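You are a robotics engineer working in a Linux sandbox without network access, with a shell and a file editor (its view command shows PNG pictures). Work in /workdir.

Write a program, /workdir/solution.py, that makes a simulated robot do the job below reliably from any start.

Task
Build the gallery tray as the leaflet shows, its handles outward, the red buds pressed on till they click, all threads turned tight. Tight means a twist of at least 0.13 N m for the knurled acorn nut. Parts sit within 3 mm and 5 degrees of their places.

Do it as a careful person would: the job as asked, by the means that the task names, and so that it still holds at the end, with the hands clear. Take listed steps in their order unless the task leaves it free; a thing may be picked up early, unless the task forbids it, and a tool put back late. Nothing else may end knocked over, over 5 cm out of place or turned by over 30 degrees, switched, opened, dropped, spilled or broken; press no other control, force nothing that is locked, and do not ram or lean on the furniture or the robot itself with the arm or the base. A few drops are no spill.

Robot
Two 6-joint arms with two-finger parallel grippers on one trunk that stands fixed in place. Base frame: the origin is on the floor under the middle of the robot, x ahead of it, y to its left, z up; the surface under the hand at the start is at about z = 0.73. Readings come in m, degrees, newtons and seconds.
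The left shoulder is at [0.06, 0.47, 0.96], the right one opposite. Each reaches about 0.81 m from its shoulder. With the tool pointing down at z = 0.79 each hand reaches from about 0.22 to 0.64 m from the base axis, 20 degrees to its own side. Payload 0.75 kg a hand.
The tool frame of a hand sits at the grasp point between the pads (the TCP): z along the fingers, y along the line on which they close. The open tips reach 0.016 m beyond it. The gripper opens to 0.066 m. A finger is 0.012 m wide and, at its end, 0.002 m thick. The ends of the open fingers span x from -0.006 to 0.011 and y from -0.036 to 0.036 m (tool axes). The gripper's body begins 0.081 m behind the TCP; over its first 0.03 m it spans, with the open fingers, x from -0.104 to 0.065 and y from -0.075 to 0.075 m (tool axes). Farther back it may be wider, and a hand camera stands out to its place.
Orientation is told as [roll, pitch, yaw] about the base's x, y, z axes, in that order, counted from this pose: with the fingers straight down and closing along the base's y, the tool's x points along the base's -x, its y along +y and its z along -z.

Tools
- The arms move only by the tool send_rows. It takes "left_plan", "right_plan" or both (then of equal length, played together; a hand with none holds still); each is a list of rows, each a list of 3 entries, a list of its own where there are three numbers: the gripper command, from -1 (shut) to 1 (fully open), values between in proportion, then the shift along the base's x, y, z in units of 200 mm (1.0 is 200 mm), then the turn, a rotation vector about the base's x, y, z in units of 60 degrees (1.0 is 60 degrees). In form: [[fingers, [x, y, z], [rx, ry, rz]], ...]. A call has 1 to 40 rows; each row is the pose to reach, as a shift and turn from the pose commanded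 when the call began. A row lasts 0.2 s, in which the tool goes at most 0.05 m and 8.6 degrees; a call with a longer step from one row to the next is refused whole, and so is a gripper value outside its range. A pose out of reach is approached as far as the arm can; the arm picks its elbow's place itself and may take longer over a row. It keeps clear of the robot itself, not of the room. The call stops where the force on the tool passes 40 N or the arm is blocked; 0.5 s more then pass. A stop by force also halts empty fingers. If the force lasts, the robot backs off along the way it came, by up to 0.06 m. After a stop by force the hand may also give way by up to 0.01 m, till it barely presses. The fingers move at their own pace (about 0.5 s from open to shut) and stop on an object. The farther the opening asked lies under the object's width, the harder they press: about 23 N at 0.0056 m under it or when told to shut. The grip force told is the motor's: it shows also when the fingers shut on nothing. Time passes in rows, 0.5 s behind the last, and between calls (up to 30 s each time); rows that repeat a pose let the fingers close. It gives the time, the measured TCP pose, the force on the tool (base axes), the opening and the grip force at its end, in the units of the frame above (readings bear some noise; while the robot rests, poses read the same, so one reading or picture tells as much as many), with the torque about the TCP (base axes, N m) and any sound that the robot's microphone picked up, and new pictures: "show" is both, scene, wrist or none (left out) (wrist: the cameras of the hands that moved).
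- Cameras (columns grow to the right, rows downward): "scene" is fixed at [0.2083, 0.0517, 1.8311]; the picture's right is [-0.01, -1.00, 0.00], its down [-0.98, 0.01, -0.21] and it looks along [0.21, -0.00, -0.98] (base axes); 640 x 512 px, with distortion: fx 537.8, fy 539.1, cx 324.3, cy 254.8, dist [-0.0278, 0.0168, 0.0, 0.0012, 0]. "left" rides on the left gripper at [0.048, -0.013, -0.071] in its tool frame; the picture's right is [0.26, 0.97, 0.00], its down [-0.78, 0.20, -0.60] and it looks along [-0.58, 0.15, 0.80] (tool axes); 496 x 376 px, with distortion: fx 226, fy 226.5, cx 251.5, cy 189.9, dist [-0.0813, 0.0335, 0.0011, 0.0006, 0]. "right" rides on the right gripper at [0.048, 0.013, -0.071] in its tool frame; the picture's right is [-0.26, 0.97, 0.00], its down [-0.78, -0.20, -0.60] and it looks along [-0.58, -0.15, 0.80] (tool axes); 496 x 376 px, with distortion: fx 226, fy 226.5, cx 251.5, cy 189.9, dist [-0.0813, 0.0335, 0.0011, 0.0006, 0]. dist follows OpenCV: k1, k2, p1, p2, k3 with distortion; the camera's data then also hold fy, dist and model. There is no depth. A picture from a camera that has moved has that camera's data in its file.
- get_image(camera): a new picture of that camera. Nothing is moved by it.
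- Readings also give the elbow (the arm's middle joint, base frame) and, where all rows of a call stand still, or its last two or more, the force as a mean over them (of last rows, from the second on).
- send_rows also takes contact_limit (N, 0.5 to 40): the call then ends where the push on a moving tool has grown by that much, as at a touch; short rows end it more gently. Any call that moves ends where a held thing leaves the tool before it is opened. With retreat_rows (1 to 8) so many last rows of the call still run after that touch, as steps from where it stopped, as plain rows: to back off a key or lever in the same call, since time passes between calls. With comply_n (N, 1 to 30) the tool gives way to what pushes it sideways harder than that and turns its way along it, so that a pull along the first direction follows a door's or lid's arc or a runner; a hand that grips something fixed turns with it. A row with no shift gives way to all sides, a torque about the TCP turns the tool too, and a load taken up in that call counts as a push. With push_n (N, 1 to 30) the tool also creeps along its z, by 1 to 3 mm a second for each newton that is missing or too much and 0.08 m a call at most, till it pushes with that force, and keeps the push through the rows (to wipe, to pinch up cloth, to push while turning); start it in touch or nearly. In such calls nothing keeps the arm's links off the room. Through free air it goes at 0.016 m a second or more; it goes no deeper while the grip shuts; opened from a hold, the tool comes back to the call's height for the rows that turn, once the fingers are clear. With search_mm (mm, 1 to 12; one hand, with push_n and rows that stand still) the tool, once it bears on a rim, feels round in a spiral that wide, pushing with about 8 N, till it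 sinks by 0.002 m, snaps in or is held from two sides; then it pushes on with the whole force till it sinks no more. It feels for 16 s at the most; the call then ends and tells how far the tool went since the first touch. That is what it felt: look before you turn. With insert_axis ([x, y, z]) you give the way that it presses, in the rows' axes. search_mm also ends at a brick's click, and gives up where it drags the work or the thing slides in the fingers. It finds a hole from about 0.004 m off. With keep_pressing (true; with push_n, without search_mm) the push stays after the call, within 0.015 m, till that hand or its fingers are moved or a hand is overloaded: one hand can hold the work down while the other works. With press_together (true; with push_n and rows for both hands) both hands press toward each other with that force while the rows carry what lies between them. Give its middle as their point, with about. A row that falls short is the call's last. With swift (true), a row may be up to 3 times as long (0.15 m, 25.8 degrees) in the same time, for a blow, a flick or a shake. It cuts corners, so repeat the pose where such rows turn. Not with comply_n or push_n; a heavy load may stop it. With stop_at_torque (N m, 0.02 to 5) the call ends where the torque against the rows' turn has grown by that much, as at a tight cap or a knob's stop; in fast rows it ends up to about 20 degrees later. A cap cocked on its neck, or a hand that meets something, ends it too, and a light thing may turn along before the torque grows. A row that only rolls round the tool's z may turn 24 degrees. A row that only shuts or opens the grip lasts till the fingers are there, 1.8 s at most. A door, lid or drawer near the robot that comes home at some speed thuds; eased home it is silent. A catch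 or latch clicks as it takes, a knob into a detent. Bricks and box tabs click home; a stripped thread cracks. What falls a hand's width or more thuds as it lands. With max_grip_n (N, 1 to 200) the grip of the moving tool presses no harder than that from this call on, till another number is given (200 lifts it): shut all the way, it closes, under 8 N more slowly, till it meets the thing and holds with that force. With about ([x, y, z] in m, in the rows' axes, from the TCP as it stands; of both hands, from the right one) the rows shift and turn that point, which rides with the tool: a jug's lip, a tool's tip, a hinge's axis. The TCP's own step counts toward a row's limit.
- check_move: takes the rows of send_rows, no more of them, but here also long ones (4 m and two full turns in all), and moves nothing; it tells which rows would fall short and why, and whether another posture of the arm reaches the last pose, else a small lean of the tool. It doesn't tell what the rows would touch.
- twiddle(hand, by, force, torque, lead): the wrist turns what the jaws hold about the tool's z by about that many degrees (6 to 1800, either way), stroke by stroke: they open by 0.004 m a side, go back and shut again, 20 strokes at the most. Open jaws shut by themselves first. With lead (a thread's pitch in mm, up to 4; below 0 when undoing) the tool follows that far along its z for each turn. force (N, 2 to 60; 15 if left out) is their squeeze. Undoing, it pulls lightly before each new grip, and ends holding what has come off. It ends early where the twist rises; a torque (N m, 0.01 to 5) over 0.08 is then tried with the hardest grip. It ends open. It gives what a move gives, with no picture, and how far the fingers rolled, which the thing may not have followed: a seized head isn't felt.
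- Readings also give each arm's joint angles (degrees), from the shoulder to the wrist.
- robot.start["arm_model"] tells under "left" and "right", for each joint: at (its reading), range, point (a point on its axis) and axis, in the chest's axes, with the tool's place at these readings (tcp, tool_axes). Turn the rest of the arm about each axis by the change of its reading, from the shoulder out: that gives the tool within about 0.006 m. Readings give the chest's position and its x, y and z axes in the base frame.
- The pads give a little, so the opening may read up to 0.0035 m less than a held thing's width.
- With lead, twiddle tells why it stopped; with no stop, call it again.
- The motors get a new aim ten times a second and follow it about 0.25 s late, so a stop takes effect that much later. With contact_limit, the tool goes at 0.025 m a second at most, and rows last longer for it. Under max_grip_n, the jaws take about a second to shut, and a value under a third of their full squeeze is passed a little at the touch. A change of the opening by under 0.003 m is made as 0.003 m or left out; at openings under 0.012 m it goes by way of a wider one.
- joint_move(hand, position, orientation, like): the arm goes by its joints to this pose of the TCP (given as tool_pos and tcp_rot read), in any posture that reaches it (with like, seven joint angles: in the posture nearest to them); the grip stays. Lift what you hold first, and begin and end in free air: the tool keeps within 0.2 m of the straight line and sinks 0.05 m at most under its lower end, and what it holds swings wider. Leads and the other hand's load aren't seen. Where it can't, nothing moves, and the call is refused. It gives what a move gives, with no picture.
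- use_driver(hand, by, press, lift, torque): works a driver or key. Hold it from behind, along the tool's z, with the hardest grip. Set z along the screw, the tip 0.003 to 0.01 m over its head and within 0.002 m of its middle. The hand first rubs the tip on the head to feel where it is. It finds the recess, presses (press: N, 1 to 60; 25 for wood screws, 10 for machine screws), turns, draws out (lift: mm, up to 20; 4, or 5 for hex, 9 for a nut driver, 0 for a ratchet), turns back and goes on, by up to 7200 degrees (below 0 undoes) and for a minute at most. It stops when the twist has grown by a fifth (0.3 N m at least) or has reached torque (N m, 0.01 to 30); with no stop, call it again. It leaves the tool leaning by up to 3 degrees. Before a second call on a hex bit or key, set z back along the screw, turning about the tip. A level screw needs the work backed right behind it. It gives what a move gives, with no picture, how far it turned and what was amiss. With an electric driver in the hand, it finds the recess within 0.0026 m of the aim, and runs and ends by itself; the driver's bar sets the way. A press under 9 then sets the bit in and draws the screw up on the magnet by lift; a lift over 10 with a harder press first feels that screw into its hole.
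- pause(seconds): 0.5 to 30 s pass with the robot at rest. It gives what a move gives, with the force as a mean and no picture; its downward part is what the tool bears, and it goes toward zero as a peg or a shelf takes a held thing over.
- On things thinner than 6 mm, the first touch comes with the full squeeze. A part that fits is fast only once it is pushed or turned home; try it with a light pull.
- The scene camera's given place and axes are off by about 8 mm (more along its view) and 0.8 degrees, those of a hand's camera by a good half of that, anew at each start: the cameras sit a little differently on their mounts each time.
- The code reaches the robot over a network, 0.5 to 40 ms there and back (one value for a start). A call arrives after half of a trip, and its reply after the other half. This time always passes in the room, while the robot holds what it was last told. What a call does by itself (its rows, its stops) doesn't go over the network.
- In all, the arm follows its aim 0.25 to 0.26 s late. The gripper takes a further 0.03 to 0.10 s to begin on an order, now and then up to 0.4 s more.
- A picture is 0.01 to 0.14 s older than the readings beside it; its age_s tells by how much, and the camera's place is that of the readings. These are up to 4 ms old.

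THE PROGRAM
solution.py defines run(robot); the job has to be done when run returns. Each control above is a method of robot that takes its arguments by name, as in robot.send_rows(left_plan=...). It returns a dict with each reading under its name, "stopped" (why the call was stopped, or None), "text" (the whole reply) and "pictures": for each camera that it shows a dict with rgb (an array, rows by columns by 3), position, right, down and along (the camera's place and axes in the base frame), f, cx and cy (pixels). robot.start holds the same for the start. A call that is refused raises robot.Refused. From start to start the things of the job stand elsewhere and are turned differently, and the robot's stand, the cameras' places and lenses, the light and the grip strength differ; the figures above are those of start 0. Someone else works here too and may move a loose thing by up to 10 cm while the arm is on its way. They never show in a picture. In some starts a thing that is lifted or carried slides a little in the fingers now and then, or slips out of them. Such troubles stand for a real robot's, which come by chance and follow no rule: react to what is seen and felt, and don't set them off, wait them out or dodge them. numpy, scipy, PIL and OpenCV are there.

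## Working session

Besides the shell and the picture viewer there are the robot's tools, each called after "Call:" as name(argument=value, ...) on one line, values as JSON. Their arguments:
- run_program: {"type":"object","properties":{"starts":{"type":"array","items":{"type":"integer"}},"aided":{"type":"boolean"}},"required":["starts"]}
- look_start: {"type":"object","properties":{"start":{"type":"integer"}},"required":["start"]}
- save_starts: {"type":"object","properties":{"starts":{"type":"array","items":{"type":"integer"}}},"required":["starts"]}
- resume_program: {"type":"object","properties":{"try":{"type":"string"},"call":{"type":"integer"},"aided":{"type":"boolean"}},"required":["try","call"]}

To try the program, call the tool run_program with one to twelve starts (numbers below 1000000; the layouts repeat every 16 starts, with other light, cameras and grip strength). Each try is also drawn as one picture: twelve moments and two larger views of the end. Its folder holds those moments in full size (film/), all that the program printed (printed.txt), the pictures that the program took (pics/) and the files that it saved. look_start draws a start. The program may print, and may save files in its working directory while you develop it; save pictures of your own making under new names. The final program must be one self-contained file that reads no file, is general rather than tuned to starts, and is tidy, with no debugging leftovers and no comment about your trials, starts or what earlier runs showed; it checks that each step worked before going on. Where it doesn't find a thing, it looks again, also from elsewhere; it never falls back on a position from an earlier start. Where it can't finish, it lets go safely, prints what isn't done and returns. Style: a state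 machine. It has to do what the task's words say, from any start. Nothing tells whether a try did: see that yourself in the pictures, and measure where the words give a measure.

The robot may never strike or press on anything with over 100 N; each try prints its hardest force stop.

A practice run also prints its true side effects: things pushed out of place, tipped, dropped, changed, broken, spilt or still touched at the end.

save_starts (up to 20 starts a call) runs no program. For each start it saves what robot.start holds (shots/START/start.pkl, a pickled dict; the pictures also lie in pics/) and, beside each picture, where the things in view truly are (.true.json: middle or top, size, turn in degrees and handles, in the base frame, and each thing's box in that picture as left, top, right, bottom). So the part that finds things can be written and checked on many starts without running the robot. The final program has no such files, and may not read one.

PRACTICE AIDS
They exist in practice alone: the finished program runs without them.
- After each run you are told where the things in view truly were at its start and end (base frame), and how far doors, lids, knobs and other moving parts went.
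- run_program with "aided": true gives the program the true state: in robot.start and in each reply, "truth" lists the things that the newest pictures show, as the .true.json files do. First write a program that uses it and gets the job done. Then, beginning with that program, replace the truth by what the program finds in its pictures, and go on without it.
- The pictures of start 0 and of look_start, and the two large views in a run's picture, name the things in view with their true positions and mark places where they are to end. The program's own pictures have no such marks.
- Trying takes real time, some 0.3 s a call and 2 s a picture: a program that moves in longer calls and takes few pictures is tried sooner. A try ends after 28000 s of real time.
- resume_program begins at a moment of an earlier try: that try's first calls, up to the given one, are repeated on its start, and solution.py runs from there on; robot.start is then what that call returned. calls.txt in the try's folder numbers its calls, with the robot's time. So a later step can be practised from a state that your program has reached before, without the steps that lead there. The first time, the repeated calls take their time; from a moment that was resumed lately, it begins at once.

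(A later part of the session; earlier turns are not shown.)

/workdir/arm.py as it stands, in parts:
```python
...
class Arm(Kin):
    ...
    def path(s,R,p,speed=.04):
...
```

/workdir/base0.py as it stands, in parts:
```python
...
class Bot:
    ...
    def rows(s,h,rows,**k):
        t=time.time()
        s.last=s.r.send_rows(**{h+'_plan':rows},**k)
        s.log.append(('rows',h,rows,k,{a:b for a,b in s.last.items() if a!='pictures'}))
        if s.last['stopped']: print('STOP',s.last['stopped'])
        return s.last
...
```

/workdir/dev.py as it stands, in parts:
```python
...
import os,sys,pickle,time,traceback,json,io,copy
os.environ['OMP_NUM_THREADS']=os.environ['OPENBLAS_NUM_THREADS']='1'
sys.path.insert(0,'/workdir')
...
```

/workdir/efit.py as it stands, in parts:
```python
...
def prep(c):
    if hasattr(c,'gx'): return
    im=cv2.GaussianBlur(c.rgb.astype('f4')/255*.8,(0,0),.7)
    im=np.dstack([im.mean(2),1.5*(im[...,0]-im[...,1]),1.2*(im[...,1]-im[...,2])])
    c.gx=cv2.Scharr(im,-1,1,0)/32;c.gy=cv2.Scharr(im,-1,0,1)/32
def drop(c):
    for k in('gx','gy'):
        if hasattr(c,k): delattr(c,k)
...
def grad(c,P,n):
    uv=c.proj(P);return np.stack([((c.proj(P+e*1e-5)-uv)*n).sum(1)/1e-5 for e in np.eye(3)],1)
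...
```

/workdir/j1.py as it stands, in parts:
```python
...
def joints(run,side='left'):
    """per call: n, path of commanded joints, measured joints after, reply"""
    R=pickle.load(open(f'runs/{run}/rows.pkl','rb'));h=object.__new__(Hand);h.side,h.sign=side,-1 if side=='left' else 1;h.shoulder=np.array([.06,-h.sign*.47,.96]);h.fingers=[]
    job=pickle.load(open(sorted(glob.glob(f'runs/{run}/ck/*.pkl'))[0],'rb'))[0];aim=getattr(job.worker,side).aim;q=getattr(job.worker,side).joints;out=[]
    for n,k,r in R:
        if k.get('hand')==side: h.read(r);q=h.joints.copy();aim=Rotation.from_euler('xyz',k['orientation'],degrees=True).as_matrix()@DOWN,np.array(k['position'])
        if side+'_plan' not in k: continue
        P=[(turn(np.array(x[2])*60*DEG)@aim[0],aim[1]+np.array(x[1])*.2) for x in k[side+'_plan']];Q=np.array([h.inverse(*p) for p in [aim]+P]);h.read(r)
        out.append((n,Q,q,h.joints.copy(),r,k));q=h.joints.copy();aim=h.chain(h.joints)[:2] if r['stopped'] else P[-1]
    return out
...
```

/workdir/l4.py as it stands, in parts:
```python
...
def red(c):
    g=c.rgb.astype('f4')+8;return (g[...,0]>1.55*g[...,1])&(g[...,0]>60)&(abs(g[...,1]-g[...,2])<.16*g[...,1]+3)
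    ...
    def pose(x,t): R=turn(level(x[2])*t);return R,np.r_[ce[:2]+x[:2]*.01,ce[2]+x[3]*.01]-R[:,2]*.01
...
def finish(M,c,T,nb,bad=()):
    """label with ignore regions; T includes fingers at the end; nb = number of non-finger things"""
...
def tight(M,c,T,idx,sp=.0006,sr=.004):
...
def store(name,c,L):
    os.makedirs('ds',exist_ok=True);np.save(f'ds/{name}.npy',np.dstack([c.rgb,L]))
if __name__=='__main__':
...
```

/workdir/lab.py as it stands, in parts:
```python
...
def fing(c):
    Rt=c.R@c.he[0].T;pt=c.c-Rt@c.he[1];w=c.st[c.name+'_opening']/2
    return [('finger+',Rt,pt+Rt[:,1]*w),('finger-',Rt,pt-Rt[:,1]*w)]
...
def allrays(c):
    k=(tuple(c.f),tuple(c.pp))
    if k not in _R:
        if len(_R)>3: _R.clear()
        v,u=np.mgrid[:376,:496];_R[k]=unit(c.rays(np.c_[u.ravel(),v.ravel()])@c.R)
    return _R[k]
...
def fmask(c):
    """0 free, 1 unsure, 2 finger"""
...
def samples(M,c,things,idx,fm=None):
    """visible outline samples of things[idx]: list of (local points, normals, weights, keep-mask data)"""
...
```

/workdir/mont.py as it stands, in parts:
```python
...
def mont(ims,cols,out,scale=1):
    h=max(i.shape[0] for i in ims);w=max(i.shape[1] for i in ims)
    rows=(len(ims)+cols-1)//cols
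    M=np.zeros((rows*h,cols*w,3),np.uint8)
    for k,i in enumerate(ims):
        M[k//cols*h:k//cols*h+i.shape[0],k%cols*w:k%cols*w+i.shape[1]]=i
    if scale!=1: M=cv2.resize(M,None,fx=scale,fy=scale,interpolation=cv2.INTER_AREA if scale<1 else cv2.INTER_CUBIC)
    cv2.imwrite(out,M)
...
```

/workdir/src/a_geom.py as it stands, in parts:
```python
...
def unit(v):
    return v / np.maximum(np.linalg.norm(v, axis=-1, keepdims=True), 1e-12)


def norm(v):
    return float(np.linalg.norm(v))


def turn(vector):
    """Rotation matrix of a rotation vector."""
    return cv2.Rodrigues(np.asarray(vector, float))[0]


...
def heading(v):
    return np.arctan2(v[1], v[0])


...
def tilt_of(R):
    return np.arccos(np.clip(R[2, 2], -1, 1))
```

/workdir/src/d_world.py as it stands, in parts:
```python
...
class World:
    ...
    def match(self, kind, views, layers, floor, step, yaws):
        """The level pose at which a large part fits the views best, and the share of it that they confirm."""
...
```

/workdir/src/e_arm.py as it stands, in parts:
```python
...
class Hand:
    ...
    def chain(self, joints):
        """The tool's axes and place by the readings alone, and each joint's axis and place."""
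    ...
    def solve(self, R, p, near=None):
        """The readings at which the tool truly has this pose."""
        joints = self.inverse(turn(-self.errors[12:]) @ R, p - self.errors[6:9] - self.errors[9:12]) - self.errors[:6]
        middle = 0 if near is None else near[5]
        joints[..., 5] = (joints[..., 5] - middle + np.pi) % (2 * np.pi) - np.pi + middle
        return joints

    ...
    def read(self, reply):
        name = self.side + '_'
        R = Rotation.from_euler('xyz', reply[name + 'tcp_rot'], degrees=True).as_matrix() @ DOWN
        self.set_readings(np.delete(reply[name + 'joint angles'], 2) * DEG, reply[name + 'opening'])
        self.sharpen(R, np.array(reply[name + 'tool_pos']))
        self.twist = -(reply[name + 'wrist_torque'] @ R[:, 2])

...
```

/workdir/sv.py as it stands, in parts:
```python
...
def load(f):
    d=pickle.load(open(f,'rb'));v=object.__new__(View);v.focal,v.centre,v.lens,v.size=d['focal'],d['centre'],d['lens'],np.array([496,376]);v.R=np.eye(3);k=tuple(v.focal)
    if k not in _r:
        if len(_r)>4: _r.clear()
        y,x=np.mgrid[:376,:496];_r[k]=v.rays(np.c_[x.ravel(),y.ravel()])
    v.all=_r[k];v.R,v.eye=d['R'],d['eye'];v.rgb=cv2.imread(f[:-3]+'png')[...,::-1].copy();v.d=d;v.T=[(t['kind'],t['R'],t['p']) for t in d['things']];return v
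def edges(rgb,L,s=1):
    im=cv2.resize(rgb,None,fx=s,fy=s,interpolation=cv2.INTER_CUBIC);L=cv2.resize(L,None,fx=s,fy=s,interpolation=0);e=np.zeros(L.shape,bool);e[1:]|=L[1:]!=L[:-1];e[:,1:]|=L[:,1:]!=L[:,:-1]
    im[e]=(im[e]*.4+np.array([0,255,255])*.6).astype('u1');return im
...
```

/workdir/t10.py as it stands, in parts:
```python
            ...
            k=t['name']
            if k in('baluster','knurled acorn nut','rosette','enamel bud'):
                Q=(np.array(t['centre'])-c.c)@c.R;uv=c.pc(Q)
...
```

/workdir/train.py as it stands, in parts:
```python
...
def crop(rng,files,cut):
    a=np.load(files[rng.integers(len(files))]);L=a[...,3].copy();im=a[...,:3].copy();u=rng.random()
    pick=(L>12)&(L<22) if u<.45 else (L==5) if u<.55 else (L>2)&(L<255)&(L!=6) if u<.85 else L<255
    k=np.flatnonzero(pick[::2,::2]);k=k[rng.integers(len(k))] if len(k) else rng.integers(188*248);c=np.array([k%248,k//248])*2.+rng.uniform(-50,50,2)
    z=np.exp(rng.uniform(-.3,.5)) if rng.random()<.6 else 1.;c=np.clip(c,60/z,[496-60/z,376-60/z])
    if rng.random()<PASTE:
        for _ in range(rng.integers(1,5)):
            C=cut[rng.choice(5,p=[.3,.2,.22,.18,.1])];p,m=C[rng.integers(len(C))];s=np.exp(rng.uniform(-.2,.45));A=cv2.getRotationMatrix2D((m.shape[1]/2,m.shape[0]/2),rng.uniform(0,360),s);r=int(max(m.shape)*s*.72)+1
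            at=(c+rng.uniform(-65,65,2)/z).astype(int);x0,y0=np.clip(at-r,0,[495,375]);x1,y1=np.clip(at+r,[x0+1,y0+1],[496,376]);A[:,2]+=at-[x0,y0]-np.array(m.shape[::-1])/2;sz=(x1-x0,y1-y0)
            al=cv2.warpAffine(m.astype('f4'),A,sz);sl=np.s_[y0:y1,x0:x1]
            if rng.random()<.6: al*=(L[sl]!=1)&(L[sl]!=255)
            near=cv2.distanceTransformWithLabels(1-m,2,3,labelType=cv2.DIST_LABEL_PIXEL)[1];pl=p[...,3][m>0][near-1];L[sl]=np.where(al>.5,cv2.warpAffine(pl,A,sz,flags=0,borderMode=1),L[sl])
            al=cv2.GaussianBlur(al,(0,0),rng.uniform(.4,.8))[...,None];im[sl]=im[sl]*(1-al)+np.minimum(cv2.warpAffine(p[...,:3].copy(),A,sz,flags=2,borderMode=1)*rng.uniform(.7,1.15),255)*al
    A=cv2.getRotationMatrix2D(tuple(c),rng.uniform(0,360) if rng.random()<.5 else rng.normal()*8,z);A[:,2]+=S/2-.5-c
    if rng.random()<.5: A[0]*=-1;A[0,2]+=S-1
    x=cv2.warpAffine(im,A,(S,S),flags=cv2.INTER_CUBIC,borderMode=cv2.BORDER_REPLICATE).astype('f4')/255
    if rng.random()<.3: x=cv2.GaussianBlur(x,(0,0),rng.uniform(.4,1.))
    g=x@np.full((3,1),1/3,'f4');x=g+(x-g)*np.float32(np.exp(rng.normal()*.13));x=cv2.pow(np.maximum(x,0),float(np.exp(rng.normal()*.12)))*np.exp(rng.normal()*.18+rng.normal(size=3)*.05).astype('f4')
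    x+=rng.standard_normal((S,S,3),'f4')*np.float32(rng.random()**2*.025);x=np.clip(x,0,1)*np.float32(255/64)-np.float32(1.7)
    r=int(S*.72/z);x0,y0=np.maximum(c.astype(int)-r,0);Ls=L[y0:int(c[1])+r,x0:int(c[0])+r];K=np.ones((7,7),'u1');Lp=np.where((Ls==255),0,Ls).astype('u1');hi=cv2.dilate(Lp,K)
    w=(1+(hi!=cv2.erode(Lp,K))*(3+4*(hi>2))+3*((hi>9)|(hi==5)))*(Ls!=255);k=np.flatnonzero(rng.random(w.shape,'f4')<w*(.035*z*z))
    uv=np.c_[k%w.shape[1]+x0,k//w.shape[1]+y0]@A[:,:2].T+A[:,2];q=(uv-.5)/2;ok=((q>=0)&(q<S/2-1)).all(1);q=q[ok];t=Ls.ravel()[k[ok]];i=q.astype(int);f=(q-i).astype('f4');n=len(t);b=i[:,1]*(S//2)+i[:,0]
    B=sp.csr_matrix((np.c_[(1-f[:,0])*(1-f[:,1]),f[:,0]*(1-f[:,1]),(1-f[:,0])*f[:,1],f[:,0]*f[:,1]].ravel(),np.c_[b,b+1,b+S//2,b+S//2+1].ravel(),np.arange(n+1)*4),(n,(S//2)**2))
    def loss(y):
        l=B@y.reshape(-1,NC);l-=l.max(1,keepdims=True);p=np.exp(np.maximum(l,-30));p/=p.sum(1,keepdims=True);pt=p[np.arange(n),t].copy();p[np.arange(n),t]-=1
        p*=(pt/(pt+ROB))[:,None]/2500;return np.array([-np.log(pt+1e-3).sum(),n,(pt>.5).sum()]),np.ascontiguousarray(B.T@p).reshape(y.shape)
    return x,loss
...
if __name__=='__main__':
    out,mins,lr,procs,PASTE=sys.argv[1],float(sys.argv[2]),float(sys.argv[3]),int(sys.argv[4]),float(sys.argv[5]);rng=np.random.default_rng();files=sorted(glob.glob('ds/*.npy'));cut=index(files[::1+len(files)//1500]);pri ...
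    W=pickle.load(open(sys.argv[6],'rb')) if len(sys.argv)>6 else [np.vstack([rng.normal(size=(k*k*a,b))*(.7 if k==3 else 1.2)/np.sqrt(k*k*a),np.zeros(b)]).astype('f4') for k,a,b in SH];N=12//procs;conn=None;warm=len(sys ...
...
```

```bash
cd /workdir && sed -n 118,140p shp.py && grep -n "class Finger" -A22 mdl.py && grep -n "^def span" -A8 mdl.py && cat mont.py && python - <<'E'
import pickle
d=pickle.load(open('runs/026_start52/snap/0274.pkl','rb'));print(d['truth'][:3],len(d['truth']),[t['name'] for t in d['truth']])
r=pickle.load(open('runs/026_start52/rows.pkl','rb'));print(r[50][2].keys())
E
```

```text
    M['finger+']=[finger(1)];M['finger-']=[finger(-1)]
    return M
def cast(M,things,eye,rays):
    """things: (kind,R,p)"""
    dist=np.full(len(rays),9.);cls=np.zeros(len(rays),int);who=np.full(len(rays),-1)
    for i,(kind,R,p) in enumerate(things):
        e=(eye-p)@R;r=rays@R
        for s in M[kind]:
            k,d,c=s.cast(e,r);m=d<dist[k];k=k[m];dist[k]=d[m];cls[k]=c[m];who[k]=i
    return dist,cls,who
def outline(M,kind,R,p,eye):
    e=(eye-p)@R;K=[s.outline(e) for s in M[kind]]
    return np.concatenate([s.points[k] for s,k in zip(M[kind],K)]),np.concatenate([s.spans[k] for s,k in zip(M[kind],K)]),K
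143:class Finger:
144-    """finger at +y*sg, origin at half the opening"""
145-    def __init__(s,sg,grow=0.):
146-        s.sg=sg;s.grow=grow;s.tag='F';s.cls=(1,1);s.lo=np.array([-27,-1 if sg>0 else -36,-85.]);s.hi=np.array([30,36 if sg>0 else 1,17.]);s.steps=70;s.z0=-99;s.z1=99
147-    def sdf(s,p):
148-        y=p[...,1]*s.sg;z=p[...,2];inner=y-.1*(16-z)
149-        d=FSD[((z+95)*10).astype(int).clip(0,1199),((p[...,0]+40)*10).astype(int).clip(0,799)]
150-        g=s.grow*np.clip((16-z)/50,0.1,1)
151-        return np.maximum(np.maximum(d-g*np.clip(inner/8+(z<-35),0.15,1),-inner-g*.5*(z<-35)),y-np.minimum(2.09+.435*(16-z),31)-g*2)
152-    side=sdf
153-    def curves(s,eye):
154-        out=[]
155-        def seg(a,b,n,back=False):
156-            f=((np.arange(n)+.5)/n)[:,None];q=np.array(a)*(1-f)+np.array(b)*f
157-            y=2.09+.435*(16-q[:,1]) if back else .1*(16-q[:,1])
158-            P=np.c_[q[:,0],y*s.sg,q[:,1]];out.append(('F',P,np.tile(unit(P[-1]-P[0]),(n,1)),np.full(n,np.linalg.norm(P[1]-P[0]))))
159-        seg(FO[-1],FO[-1]+(FO[-2]-FO[-1])*.8,40);seg(FO[0],FO[-1],6);seg(FO[0],FO[0]+np.array([5.,-25]),20,True)
160-        return out
161-_build=build
162-def build(g):
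163-    M=_build(g);M['f+']=[Finger(1)];M['f-']=[Finger(-1)];M['F+']=[Finger(1,1.5)];M['F-']=[Finger(-1,1.5)];return M
164-def nominal(h):
165-    s=1 if h=='left' else -1
121:def span(sol,o,d):
122-    with np.errstate(divide='ignore',invalid='ignore'):
123-        a=(sol.lo-o)/d;b=(sol.hi-o)/d
124-    return np.minimum(a,b).max(-1),np.maximum(a,b).min(-1)
125-def hidden(M,bodies,eye,P):
126-    hid=np.zeros(len(P),bool)
127-    for b in bodies:
128-        o=b.local(eye);d=b.local(P)-o;L=np.linalg.norm(d,axis=1);d=d/L[:,None]
129-        for sol in M[b.kind]:
import sys,cv2,numpy as np
def mont(ims,cols,out,scale=1):
    h=max(i.shape[0] for i in ims);w=max(i.shape[1] for i in ims)
    rows=(len(ims)+cols-1)//cols
    M=np.zeros((rows*h,cols*w,3),np.uint8)
    for k,i in enumerate(ims):
        M[k//cols*h:k//cols*h+i.shape[0],k%cols*w:k%cols*w+i.shape[1]]=i
    if scale!=1: M=cv2.resize(M,None,fx=scale,fy=scale,interpolation=cv2.INTER_AREA if scale<1 else cv2.INTER_CUBIC)
    cv2.imwrite(out,M)
if __name__=='__main__':
    out=sys.argv[1];cols=int(sys.argv[2]);sc=float(sys.argv[3])
    mont([cv2.imread(f) for f in sys.argv[4:]],cols,out,sc)
[{'name': 'cast foot frame', 'centre': [0.517, 0.382, 0.779], 'size': [0.24, 0.16, 0.078], 'yaw': -92.0, 'tilt': 0, 'foot_top_z': [0.74, 0.818]}, {'name': 'chased oblong plate', 'centre': [0.516, 0.383, 0.769], 'size': [0.265, 0.185, 0.014], 'yaw': -92.0, 'tilt': 0, 'foot_top_z': [0.762, 0.776]}, {'name': 'baluster', 'centre': [0.469, 0.272, 0.78], 'size': [0.017, 0.017, 0.03], 'yaw': -83.0, 'tilt': 0, 'foot_top_z': [0.765, 0.795]}] 16 ['cast foot frame', 'chased oblong plate', 'baluster', 'baluster', 'baluster', 'baluster', 'baluster', 'baluster', 'gallery rail', 'scroll handle', 'scroll handle', 'rosette', 'rosette', 'knurled acorn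 nut', 'knurled acorn nut', 'knurled acorn nut']
dict_keys(['stopped', 't', 'left_tool_pos', 'left_tcp_rot', 'left_force', 'left_wrist_torque', 'left_opening', 'left_finger_force', 'left_joint angles', 'left_elbow', 'right_tool_pos', 'right_tcp_rot', 'right_force', 'right_wrist_torque', 'right_opening', 'right_finger_force', 'right_joint angles', 'right_elbow', "left joints allow a turn about the tool's z of", 'chest position', 'chest axes'])
```

```bash
cd /workdir && cat > l5.py <<'E'
"""l5.py run... : label the snapshots of runs -> ds/"""
import os;os.environ['OMP_NUM_THREADS']=os.environ['OPENBLAS_NUM_THREADS']='1'
from l4 import *
import core,types
cv2.setNumThreads(0)
KIND={'cast foot frame':'frame','chased oblong plate':'plate','baluster':'baluster','gallery rail':'rail','scroll handle':'handle','rosette':'rosette','knurled acorn nut':'nut','enamel bud':'bud'}
MID={k:(core.CLOUDS[k].min(0)+core.CLOUDS[k].max(0))/2 for k in core.COUNT}
def mid(t): return t['p']+t['R']@MID[t['kind']]
def cam(f,d,he):
    c=object.__new__(g0.Cam);c.R,c.c,c.f,c.pp,c.d=d['R'].copy(),d['eye'].copy(),d['focal'],d['centre'],d['lens'];c.rgb=cv2.imread(f[:-3]+'png')[...,::-1].copy()
    c.he,c.name=he,d['side'];c.st={c.name+'_opening':d['opening']};c.fm=fmask(c);return c
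def rigid(c,T,idx,Ls,sp,sr,pivot,extra=None):
    """move T[idx] together; returns T, score"""
    T=list(T);x0=np.zeros(6);pr=np.r_[[1/sp]*3,[1/sr]*3]**2;score=0
    for Lw in Ls:
        S=[(Pl@T[i][1].T+T[i][2],n) for i,Pl,n,k,K in samples(M,c,T,idx,c.fm if extra is None else extra) if len(Pl)]
        if sum(len(s[0]) for s in S)<8: return T,0
        Pw,n=(np.concatenate(a) for a in zip(*S));off,w=match(c,Pw,n,Lw);g=grad(c,Pw,n);J=np.c_[g,np.cross(Pw-pivot,g)];x=np.zeros(6)
        for _ in range(3): ww=w/(1+((off-J@x)/(.3*Lw))**2);x=np.linalg.solve(J.T@(J*ww[:,None])*.5+np.diag(pr),J.T@(ww*off)*.5-pr*x0)
        x0+=x;score=np.mean(w*(abs(off-J@x)<.7))
        for i in idx: k,R,p=T[i];T[i]=(k,turn(x[3:])@R,pivot+turn(x[3:])@(p-pivot)+x[:3])
    return T,score
def blob(c,centre,r):
    ray=(allrays(c)@c.R.T);to=centre-c.c;along=ray@to;return ((to@to-along**2<r*r)&(along>0)).reshape(376,496)
def other_arm(c,side,joints,errors,opening):
    h=object.__new__(core.Hand);h.sign=-1 if side=='left' else 1;h.shoulder=np.array([.06,-h.sign*.47,.96]);h.joints,h.errors=joints,errors
    R,p=h.pose();pl=h.chain(joints+errors[:6])[3];out=np.zeros((376,496),'u1');inn=out.copy()
    def hull(m,P):
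        Q=(P-c.c)@c.R;ok=(Q[:,2]>.03)&(np.hypot(Q[:,0],Q[:,1])<2.2*Q[:,2])
        if ok.sum()>2: cv2.fillConvexPoly(m,cv2.convexHull(c.pc(Q[ok]).astype('i4')),1)
    def box(lo,hi): return np.array([(x,y,z) for x in np.linspace(lo[0],hi[0],4) for y in np.linspace(lo[1],hi[1],4) for z in np.linspace(lo[2],hi[2],3)])*MM@R.T+p
    ball=unit(np.random.default_rng(0).normal(size=(40,3)));w=opening*500
    hull(out,box((-110,-80,-170),(95,80,-50)));hull(inn,box((-25,-35,-160),(25,35,-90)))
    for s in(1,-1):
        hull(out,np.r_[box((-6,s*(w-4),10),(14,s*(w+8),20)),box((-34,s*(w-4),-85),(36,s*(w+40),-30))])
    for a,b in zip([pl[0],pl[2],pl[4]],[pl[2],pl[4],pl[5]]):
        for t in np.linspace(0,1,6)[:-1]: seg=np.r_[a+(b-a)*t+0*ball,a+(b-a)*(t+.2)+0*ball];hull(out,seg+np.r_[ball,ball]*.075);hull(inn,seg+np.r_[ball,ball]*.015)
    return out>0,inn>0
def label_run(run,only=None):
    fs=sorted(glob.glob(f'runs/{run}/snap/*.pkl'));D=[pickle.load(open(f,'rb')) for f in fs];he={d['side']:d['he'] for d in D};err={d['side']:d['errors'] for d in D}
    rows=pickle.load(open(f'runs/{run}/rows.pkl','rb')) if os.path.exists(f'runs/{run}/rows.pkl') else [];n=0;out=[]
    pool=[(d['n'],t) for d in D for t in d['things'] if t['kind'] in MID and t['parent'] not in('left','right') and (t['parent'] or t['fit'] and t['fit'][2] and t['fit'][0]>.6)]
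    for j,(f,d) in enumerate(zip(fs,D)):
        name=f'{run}_{d["n"]}'
        if only and d['n'] not in only or not only and os.path.exists(f'ds/{name}.npy') or not d['truth']: continue
        c=cam(f,d,he[d['side']]);cur=[dict(t) for t in d['things'] if t['kind'] in MID];Ob=[dict(d['things'][0],ok=True)];blobs=[];boxes=[]
        for u in d['truth']:
            k=KIND.get(u['name']);ce=np.array(u['centre'])
            if not k: continue
            t=min((t for t in cur if t['kind']==k and 'ok' not in t),key=lambda t:norm(mid(t)-ce),default=None)
            if t and norm(mid(t)-ce)<(.012 if t['parent'] in he else .006): t['ok']=True;Ob.append(t);continue
            P=[(abs(m-d['n']),i) for i,(m,t) in enumerate(pool) if t['kind']==k and norm(mid(t)-ce)<.0045 and min(abs(core.tilt_of(t['R'])/DEG-x) for x in(u['tilt'],180-u['tilt']))<8 and (k in core.RADIUS or abs((core.heading(t['R'][:,0])/DEG-u['yaw']+45)%90-45)<3)]
            if P: Ob.append(dict(pool[min(P)[1]][1],ok=True,fit=None))
            elif k in core.RADIUS or k=='handle': blobs.append((ce,.021 if k!='handle' else .068))
            else: blobs.append((ce,.175))
        for t in cur:
            if 'ok' in t: continue
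            unlisted=t['kind'] in('bud','nut');t['ok']=unlisted and bool(t['parent'] or t['fit'] and t['fit'][0]>.5)
            if unlisted or not any(o['kind']==t['kind'] and norm(mid(o)-mid(t))<(.02 if t['kind'] in core.RADIUS else .1) for o in Ob): Ob.append(t)
        for m,t in pool:
            if t['kind'] in('bud','nut') and t['parent']!='frame' and m>d['n']-60 and not any(norm(mid(o)-mid(t))<.012 for o in Ob[1:]) and not any(norm(b[0]-mid(t))<.006 for b in blobs): blobs.append((mid(t),.016))
        prep(c);T=[(t['kind'],t['R'],t['p']) for t in Ob]+fing(c);held=[i for i,t in enumerate(Ob) if t['parent'] in he];fixed=[i for i in range(len(Ob)) if i not in held and Ob[i]['ok']]
        oth='right' if d['side']=='left' else 'left';r=[x for x in rows if x[0]<d['n']]
        arm=other_arm(c,oth,np.delete(r[-1][2][oth+'_joint angles'],2)*DEG,err.get(oth,np.zeros(15)),r[-1][2][oth+'_opening']) if r else None
        fm=c.fm.copy()
        if arm: fm[arm[0]&(c.rgb.max(2)<110)]=1
        pivot=c.c+c.R[:,2]*.15;T,s0=rigid(c,T,fixed,(4,3,2),.0015,.008,pivot,fm)
        tray=[i for i in fixed if Ob[i]['parent']=='frame' or Ob[i]['kind']=='frame']
        if len(tray)>1: T,_=rigid(c,T,tray,(3,2),.001,.006,T[tray[0]][2],fm)
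        for i in held:
            starts=[T[i]];k=Ob[i]['kind']
            if Ob[i]['parent']==d['side']:
                for e in D[max(j-3,0):j+4]:
                    starts+=[(k,d['R']@e['R'].T@t['R'],d['eye']+d['R']@e['R'].T@(t['p']-e['eye'])) for t in e['things'] if e is not d and e['side']==d['side'] and t['id']==Ob[i]['id'] and t['parent']==d['side'] and t['fit'] and t['fit'][2]]
            pv=T[-1][2]+T[-1][1][:,2]*.012 if Ob[i]['parent']==d['side'] else mid(Ob[i]);C=[rigid(c,T[:i]+[s]+T[i+1:],[i],(4,3,2,1.5),.001,.04 if k in core.RADIUS else .015,pv,fm) for s in starts[:4]];T=max(C,key=lambda x:x[1])[0]
        keep=c.fm;c.fm=fm;T,q=tight(M,c,T,range(len(Ob)));c.fm=keep
        lim={'mat':.3,'plate':.3,'frame':.35,'baluster':.38,'rail':.42};good_tray=sum(q[i][0]*q[i][1] for i in tray if i in q)>.45*sum(q[i][1] for i in tray if i in q)>25
        bad=[i for i,o in enumerate(Ob) if not o['ok'] or q.get(i,(1,0))[0]<lim.get(o['kind'],.45)*(.5 if i in tray and good_tray else 1)]
        L,W=finish(M,c,T,len(Ob),bad);own=(L==FINGER)
        rd=cv2.erode((red(c)&(c.rgb[...,0]>2*c.rgb[...,1].astype(int))&(L==MAT)).astype('u1'),np.ones((3,3)));L[(cv2.dilate(rd,np.ones((9,9)))>0)&~own&(L!=BUD_SIDE)]=255
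        for ce,r in blobs: L[blob(c,ce,r)&~own]=255
        if arm:
            dark=cv2.erode(((c.rgb.max(2)<125)&(c.rgb.max(2).astype(int)-c.rgb.min(2)<14)).astype('u1'),np.ones((5,5)))>0
            L[arm[0]&~own]=255;L[arm[1]|arm[0]&dark&(W<0)]=FINGER
        out.append((name,c,L,' '.join(f'{Ob[i]["kind"][:4]}{"*"*(i in held)}:{q.get(i,(0,))[0]:.2f}' for i in range(len(Ob)) if i in q and(i in bad or i in held))))
        if not only: store(name,c,L);out=[];n+=1
    return out or n
if __name__=='__main__':
    if sys.argv[1]=='show':
        import mont,sv;ims=[]
        for a in sys.argv[2:]:
            run,ns=a.split(':')
            for name,c,L,txt in label_run(run,[int(x) for x in ns.split(',')]):
                im=sv.edges(c.rgb,L);im[L==255]=(im[L==255]*.6+np.array([100,0,100])).astype('u1');im=im[...,::-1].copy();cv2.putText(im,name[9:]+' '+txt,(3,14),0,.4,(255,255,255));ims.append(im)
        mont.mont(ims,4,'v/m.png')
    else:
        for run in sys.argv[1:]: t=time.time();print(run,label_run(run),round(time.time()-t),flush=True)
E
time python l5.py show 026_start52:102,103,117,274,296,355,369,389 026_start50:107,156 026_start60:77,78
```

```text
real	0m4.169s
user	0m3.883s
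sys	0m0.217s
```

View /workdir/v/m.png

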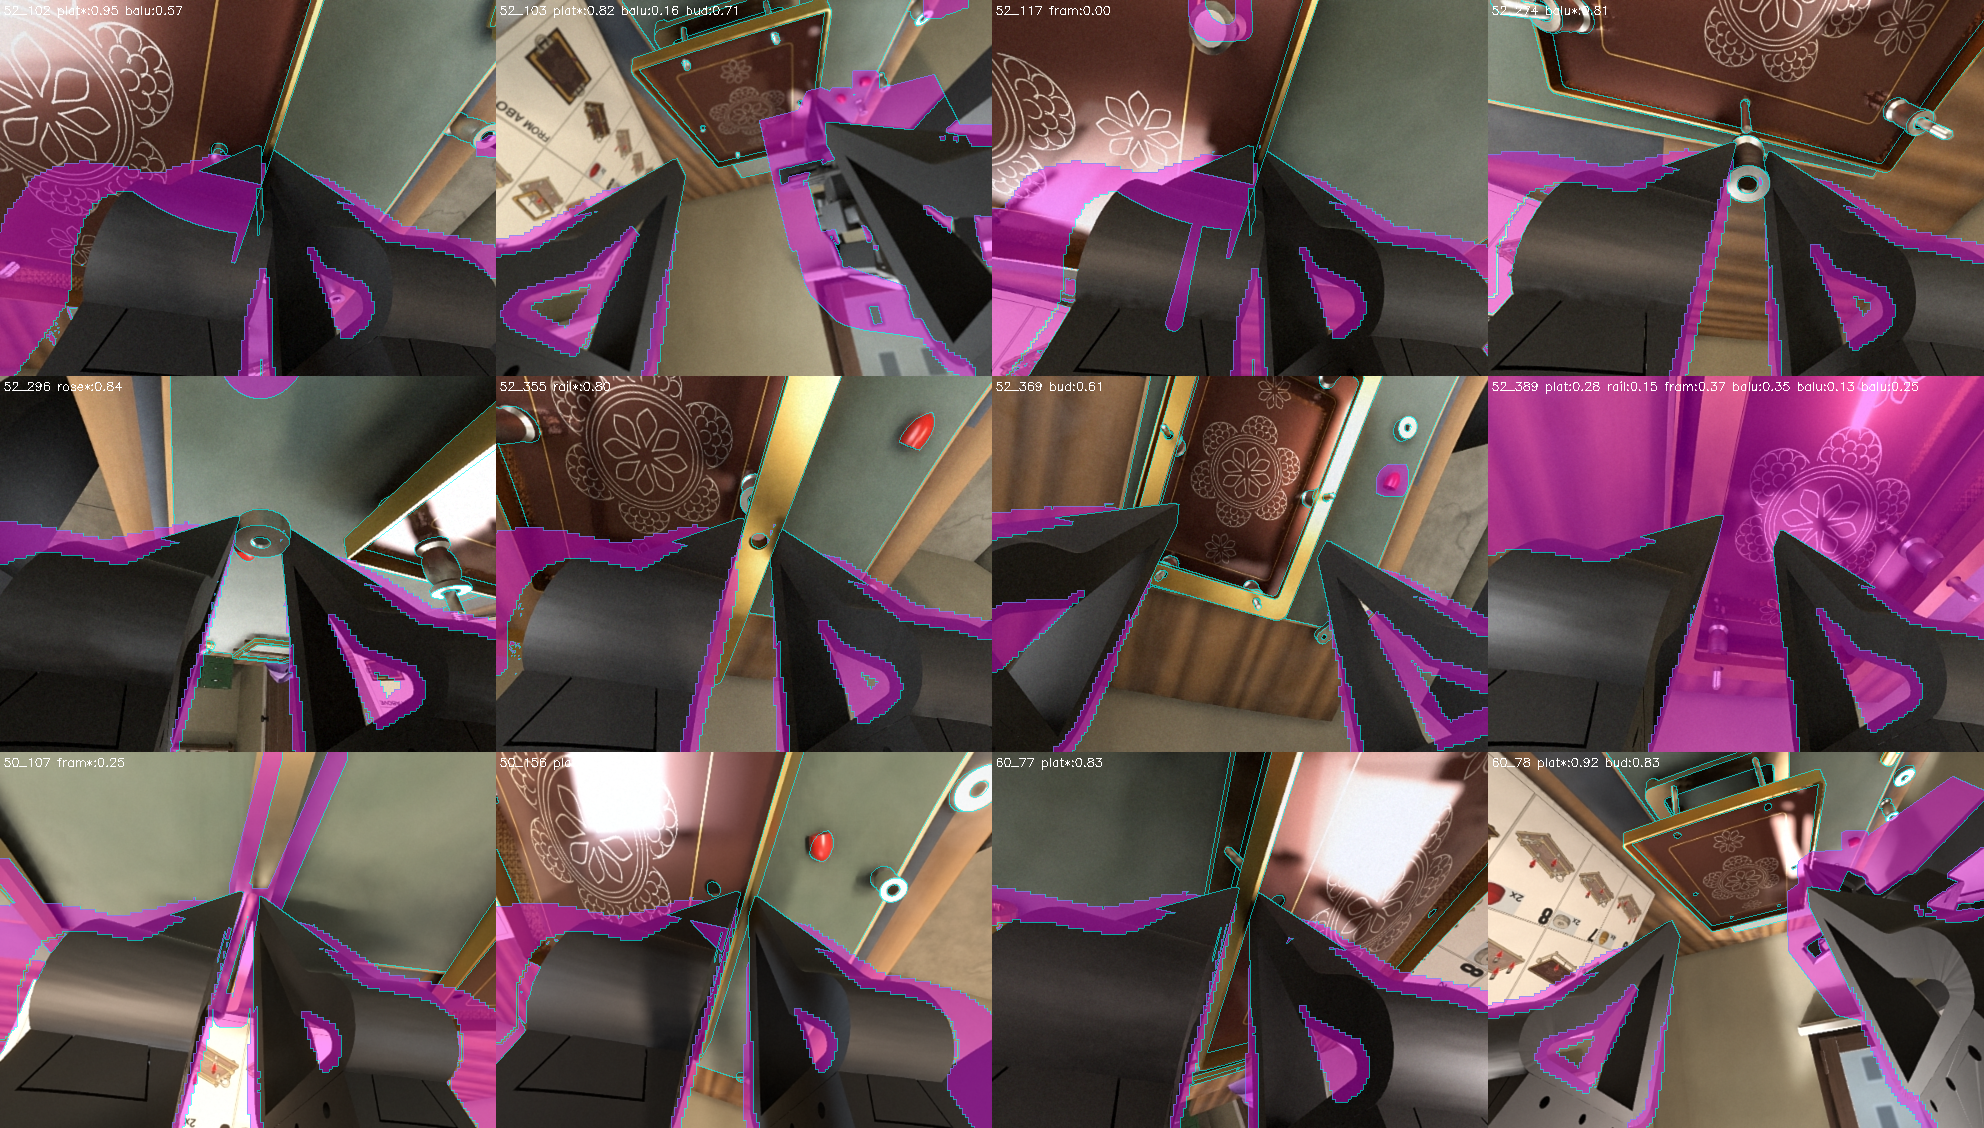

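```bash
cd /workdir && python - <<'E'
s=open('l5.py').read()
s=s.replace("""        tray=[i for i in fixed""","""        if s0<.25 and not held and not only: drop(c);continue
        tray=[i for i in fixed""")
open('l5.py','w').write(s)
s=open('train.py').read()
s=s.replace("    x+=rng.standard_normal","    if rng.random()<.05: x*=np.float32(np.exp(rng.uniform(.3,.85)))\n    x+=rng.standard_normal")
s=s.replace("print(len(files),[len(c) for c in cut],flush=True)","print(len(files),[len(c) for c in cut],flush=True);files+=[f for f in files if f[3:6].isdigit() and int(f[3:6])>=int(os.environ.get('NEW',999))]*int(os.environ.get('REP',1))")
open('train.py','w').write(s)
E
ls ds | head -3; (python l5.py 026_start52 026_start49 026_start54 & python l5.py 026_start50 026_start60 026_start48; wait); cat v/current; tail -3 v/*.log 2>/dev/null | head -20
NEW=26 REP=2 nohup python train.py v/w2.pkl 30 0.012 1 0.35 v/w1.pkl > v/w2.log 2>&1 &
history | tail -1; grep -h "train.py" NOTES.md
```

```text
003_start0_0.npy
003_start0_1.npy
003_start0_14.npy
026_start50 89 17
026_start52 119 29
026_start60 71 14
026_start49 20 4
026_start54 27 6
026_start48 59 12
v/w1.pkl
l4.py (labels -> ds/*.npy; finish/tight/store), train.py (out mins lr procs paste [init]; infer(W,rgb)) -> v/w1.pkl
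```

```bash
cd /workdir && ./tt 026_start50 92 150 170 | grep -v "add\|forget" | cut -c1-170 | head -70; python - <<'E'
import pickle,glob,numpy as np
for run in sorted(glob.glob('runs/026_*')):
    prev=None;out=[]
    for f in sorted(glob.glob(run+'/snap/*.pkl')):
        d=pickle.load(open(f,'rb'));T=d['truth'];held=[t['kind'] for t in d['things'] if t['parent'] in('left','right') and 'finger' not in t['kind']]
        if prev:
            for u in T:
                same=[v for v in prev if v['name']==u['name']]
                if same and len(same)==len([v for v in T if v['name']==u['name']]) and min(np.linalg.norm(np.array(u['centre'])-v['centre']) for v in same)>.008 and not held and not ph: 
                    gone=[v['centre'] for v in same if min(np.linalg.norm(np.array(w['centre'])-v['centre']) for w in T if w['name']==u['name'])>.008];out.append((d['n'],u['name'][-8:],gone[:1],u['centre']))
        prev,ph=T,held
    print(run,out[:8])
E
```

```text
 92 180.9 fingers [] -> 15.7
 92 180.9 put_down [left]
 93 184.6 go l 3 [375.6 270.3 788.7] miss [1.6 -0.8 0. ] [-0.2 0.1 0.1] op15.7 Fz2
 94 184.6 look l 94 plat:0.84/141 fram:0.85/17 hand:0.00/32X balu*:0.93/60 | frame[-0.5 1. -0.2]t3/3 baluster[1.1 0.8 -0.3]t1/0
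 95 186.2 go l 1 [376.1 270.5 771.3] miss [-0.9 -0.1 1.3] [-0.1 -0.2 0.2] op15.7 Fz2
 96 187.8 go l 1 [376.1 270.5 765.3] miss [-0.7 0.7 1.6] [0. 0.3 -0.4] T op15.7 Fz9
 97 188.5 fingers [0.0257] -> 25.7
 98 190.1 go l 1 [377.6 271.9 799.1] miss [-0.6 0.6 -4.2] [0.4 0.6 -0.1] op25.7 Fz-4
 98 190.1 ===== make_room
 98 190.1 transfer [[frame@[563 81 735]]]
 98 190.1 grasp [frame@[563 81 735],[left,right]]
 99 194.3 go l 3 [580.8 151.2 838.9] miss [-2.3 4.9 -6.2] [0.8 0.9 0.1] op21.6 Fz1
 100 194.3 look l 100 fing*:0.38/49X plat:0.94/193 fram:0.77/291 | frame[-0.5 0.9 -0.1]t3/3
 101 195.5 go l 1 [580.8 151.2 832.4] miss [3.7 -2.2 3. ] [-1. -0.7 -0.1] op21.6 Fz1
 102 197.5 go l 1 [580.8 151.2 781.8] miss [0.6 -0.1 2.6] [-0.3 -0.4 0.3] op21.6 Fz1
 103 198.4 go l 1 [580.8 151.2 781.8] miss [0.2 0.1 0. ] [0.2 0.1 -0.2] op21.6 Fz0
 104 199.7 go l 1 [580.8 151.2 777.8] miss [-2.2 1.2 -2.7] [0.4 0.6 0. ] T op21.6 Fz2
 105 200.7 fingers [] -> 5.4
 106 203.0 go l 1 [578.8 151.1 825.2] miss [-8.7 5.2 -33.9] [2.2 2.8 -0.5] op6.7 Fz-16
 107 203.0 look l 107 fing*:0.30/34X plat:0.87/90 fram*:0.30/216X/s28 | frame[-5.3 3.2 5.8]t6/7
 107 203.0 put_down [left]
 108 204.9 !! stopped in row 6 (left hand): the arm was blocked
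 108 204.9 SETBACK stopped in row 6 (left hand): the arm was blocked
 109 207.3 go l 1 [560.7 162.6 869.5] miss [-4.6 2.9 -35.8] [2. 3.3 -0.1] op7.3 Fz-14
 109 207.3 put_down [left]
 110 209.6 !! stopped in row 9 (left hand): the force on the tool passed its limit at 40 N (the readings are from after the stop)
 110 209.6 SETBACK stopped in row 9 (left hand): the force on the tool passed its limit at 40 N (the readings are from after the stop)
 110 209.6 lower [left]
 111 211.1 go l 1 [540.1 163.1 827.5] miss [-0.4 1.1 -2.4] [0.1 0.3 -0.1] T op7.3 Fz-4
 112 212.1 fingers [0.0143] -> 14.3
 113 214.0 go l 1 [541.4 167. 896.4] miss [9.8 -6.8 38.3] [-2.6 -3.4 0.1] op14.3 Fz-2
 113 214.0 ===== make_room
 113 214.0 transfer [[frame@[523 99 777]]]
 113 214.0 grasp [frame@[523 99 777],[left,right]]
 114 215.7 go l 1 [542.5 164.2 887.9] miss [-9.7 10.2 -15.4] [0.4 1.4 -0.6] op22.4 Fz-0
 115 215.7 look l 115 plat:0.97/245 fram:0.06/240X | frame?[534. 93. 815.]t18
 115 215.7 SETBACK the frame is not where it was
 116 216.6 fingers [0.0294] -> 29.4
 117 217.9 go l 1 [533.4 174.2 900.4] miss [0.7 -1.6 -2.1] [-0.1 0.4 0.1] op29.4 Fz-3
 117 217.9 ===== make_room
 118 223.1 go l 3 [514.3 130.7 923.2] miss [0.6 -1.7 0.9] [4.5 0.5 0.9] op65.9 Fz2
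 119 223.1 look l 119 plat:0.94/105 bud:0.30/28X | 
 119 223.1 transfer [[frame@[549 106 739]]]
 119 223.1 grasp [frame@[549 106 739],[left,right]]
 120 227.9 go l 2 [532.3 176. 843. ] miss [-9.1 1.6 -3. ] [-3.3 -0.7 -0.9] op21.9 Fz2
 121 227.9 look l 121 plat:0.97/123 fram:0.84/330 | frame[0.5 0.7 -0.4]t0/0
 122 229.3 go l 1 [532. 175.6 843.4] miss [3.1 3.6 3.3] [-0.3 -0.3 0.3] op21.9 Fz0
 123 229.3 look l 123 plat:0.96/146 fram:0.84/291 | frame[0.5 0.6 -0.4]t0/0
 124 230.5 go l 1 [532. 175.5 843.5] miss [1.1 0.3 1.4] [0.1 -0.2 -0.1] op21.9 Fz0
 125 232.8 go l 1 [532. 175.5 784.7] miss [-2.5 -0.2 0.8] [-0.3 0.2 -0.2] op21.9 Fz2
 126 233.8 go l 1 [532. 175.5 784.7] miss [-1.7 -0.1 -0.8] [-0.2 0.2 0. ] op21.9 Fz2
 127 234.7 go l 1 [532. 175.5 784.7] miss [-0.4 -0.4 -1.2] [-0.1 0. -0.1] op21.9 Fz1
 128 235.7 go l 1 [532. 175.5 780.7] miss [1.3 -1.2 2. ] [-0.3 -0.4 -0.1] T op21.9 Fz3
 129 236.6 fingers [] -> 5.4
 130 238.9 go l 1 [532.3 174.7 830.9] miss [-3.5 1.5 -16.6] [1.3 1.8 0. ] op7.3 Fz-10
 131 238.9 look l 131 plat:0.91/135 fram*:0.64/220 | frame[-1.5 -0. -0.3]t9/9
 131 238.9 put_down [left]
 132 245.2 go l 3 [421.6 131.6 820.7] miss [1.8 2.2 12.6] [3. -0.1 0.4] op7.6 Fz-4
 133 245.2 look l 133 fing*:0.42/16X plat:0.00/18X bud:0.34/51X/s18 fram*:0.07/226X | frame[1.6 9.3 1.9]t3/2
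 134 246.6 go l 1 [421.7 131.6 833.1] miss [-2.7 -2.9 -5.9] [0.4 0.4 0.2] op7.6 Fz-11
 135 248.5 go l 1 [421.7 131.6 784.7] miss [0.7 1.1 6. ] [-0.3 -0.6 0.5] op7.8 Fz-4
 136 250.6 go l 1 [421.7 131.6 774.7] miss [2.4 -0.7 7. ] [-0.5 -0.8 0. ] T op7.8 Fz4
 137 251.6 fingers [0.0178] -> 17.8
 138 253.5 go l 1 [425.7 129.4 842.9] miss [5.3 -0.1 2.3] [3.9 0.4 0.8] op17.8 Fz-4
 139 253.5 look l 139 plat:0.83/35 fram:0.89/422 hand:0.36/23X | frame[0.7 1.5 -0.2]t0/0
 139 253.5 inspect [[498.7 123.6 739.8],1]
 140 256.5 go l 2 [485.3 175.1 898.3] miss [6.7 -2.2 6.2] [1.7 -1.3 2.6] op65.9 Fz-1
 141 256.5 look l 141 plat:0.98/115 fram:0.77/627/s15 | frame[0.3 1.4 -0.2]t0/0
 141 256.5 ===== make_room
 141 256.5 ===== plate
runs/026_start48 [(18, 'corn nut', [[0.314, -0.144, 0.749]], [0.345, -0.357, 0.749]), (36, 'corn nut', [[0.345, -0.357, 0.749]], [0.314, -0.144, 0.749]), (38, 'corn nut', [[0.314, -0.144, 0.749]], [0.345, -0.357, 0.749]), (45, 'corn nut', [[0.345, -0.357, 0.749]], [0.314, -0.144, 0.749]), (51, 'corn nut', [[0.314, -0.144, 0.749]], [0.345, -0.357, 0.749]), (78, 'corn nut', [[0.345, -0.357, 0.749]], [0.314, -0.144, 0.749]), (80, 'corn nut', [[0.314, -0.144, 0.749]], [0.345, -0.357, 0.749]), (82, 'corn nut', [[0.345, -0.357, 0.749]], [0.314, -0.144, 0.749])]
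runs/026_start49 []
runs/026_start50 [(7, 'corn nut', [[0.326, -0.165, 0.749]], [0.4, -0.204, 0.749]), (15, 'corn nut', [[0.4, -0.204, 0.749]], [0.326, -0.165, 0.749]), (24, 'corn nut', [[0.326, -0.165, 0.749]], [0.4, -0.204, 0.749]), (26, 'corn nut', [[0.4, -0.204, 0.749]], [0.326, -0.165, 0.749]), (41, 'corn nut', [[0.326, -0.165, 0.749]], [0.4, -0.204, 0.749]), (61, 'corn nut', [[0.4, -0.204, 0.749]], [0.326, -0.165, 0.749]), (197, 'corn nut', [[0.328, -0.167, 0.749]], [0.4, -0.201, 0.749]), (199, 'corn nut', [[0.4, -0.201, 0.749]], [0.328, -0.167, 0.749])]
runs/026_start52 [(117, 'ot frame', [[0.542, 0.094, 0.779]], [0.516, 0.203, 0.779]), (117, 'ng plate', [[0.543, 0.094, 0.769]], [0.515, 0.204, 0.769]), (119, 'ot frame', [[0.516, 0.203, 0.779]], [0.515, 0.293, 0.779]), (119, 'ng plate', [[0.515, 0.204, 0.769]], [0.514, 0.294, 0.769]), (121, 'ot frame', [[0.515, 0.293, 0.779]], [0.517, 0.383, 0.779]), (121, 'ng plate', [[0.514, 0.294, 0.769]], [0.516, 0.384, 0.77]), (387, 'ot frame', [[0.518, 0.381, 0.779]], [0.529, 0.379, 0.779]), (387, 'ng plate', [[0.517, 0.38, 0.769]], [0.529, 0.378, 0.769])]
runs/026_start54 []
runs/026_start60 [(93, 'corn nut', [[0.318, -0.189, 0.749]], [0.344, -0.076, 0.749]), (95, 'corn nut', [[0.344, -0.076, 0.749]], [0.318, -0.189, 0.749]), (103, 'corn nut', [[0.335, 0.03, 0.749]], [0.344, -0.076, 0.749]), (165, 'corn nut', [[0.318, -0.189, 0.749]], [0.335, 0.03, 0.749]), (174, 'corn nut', [[0.335, 0.03, 0.749]], [0.318, -0.189, 0.749])]
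```

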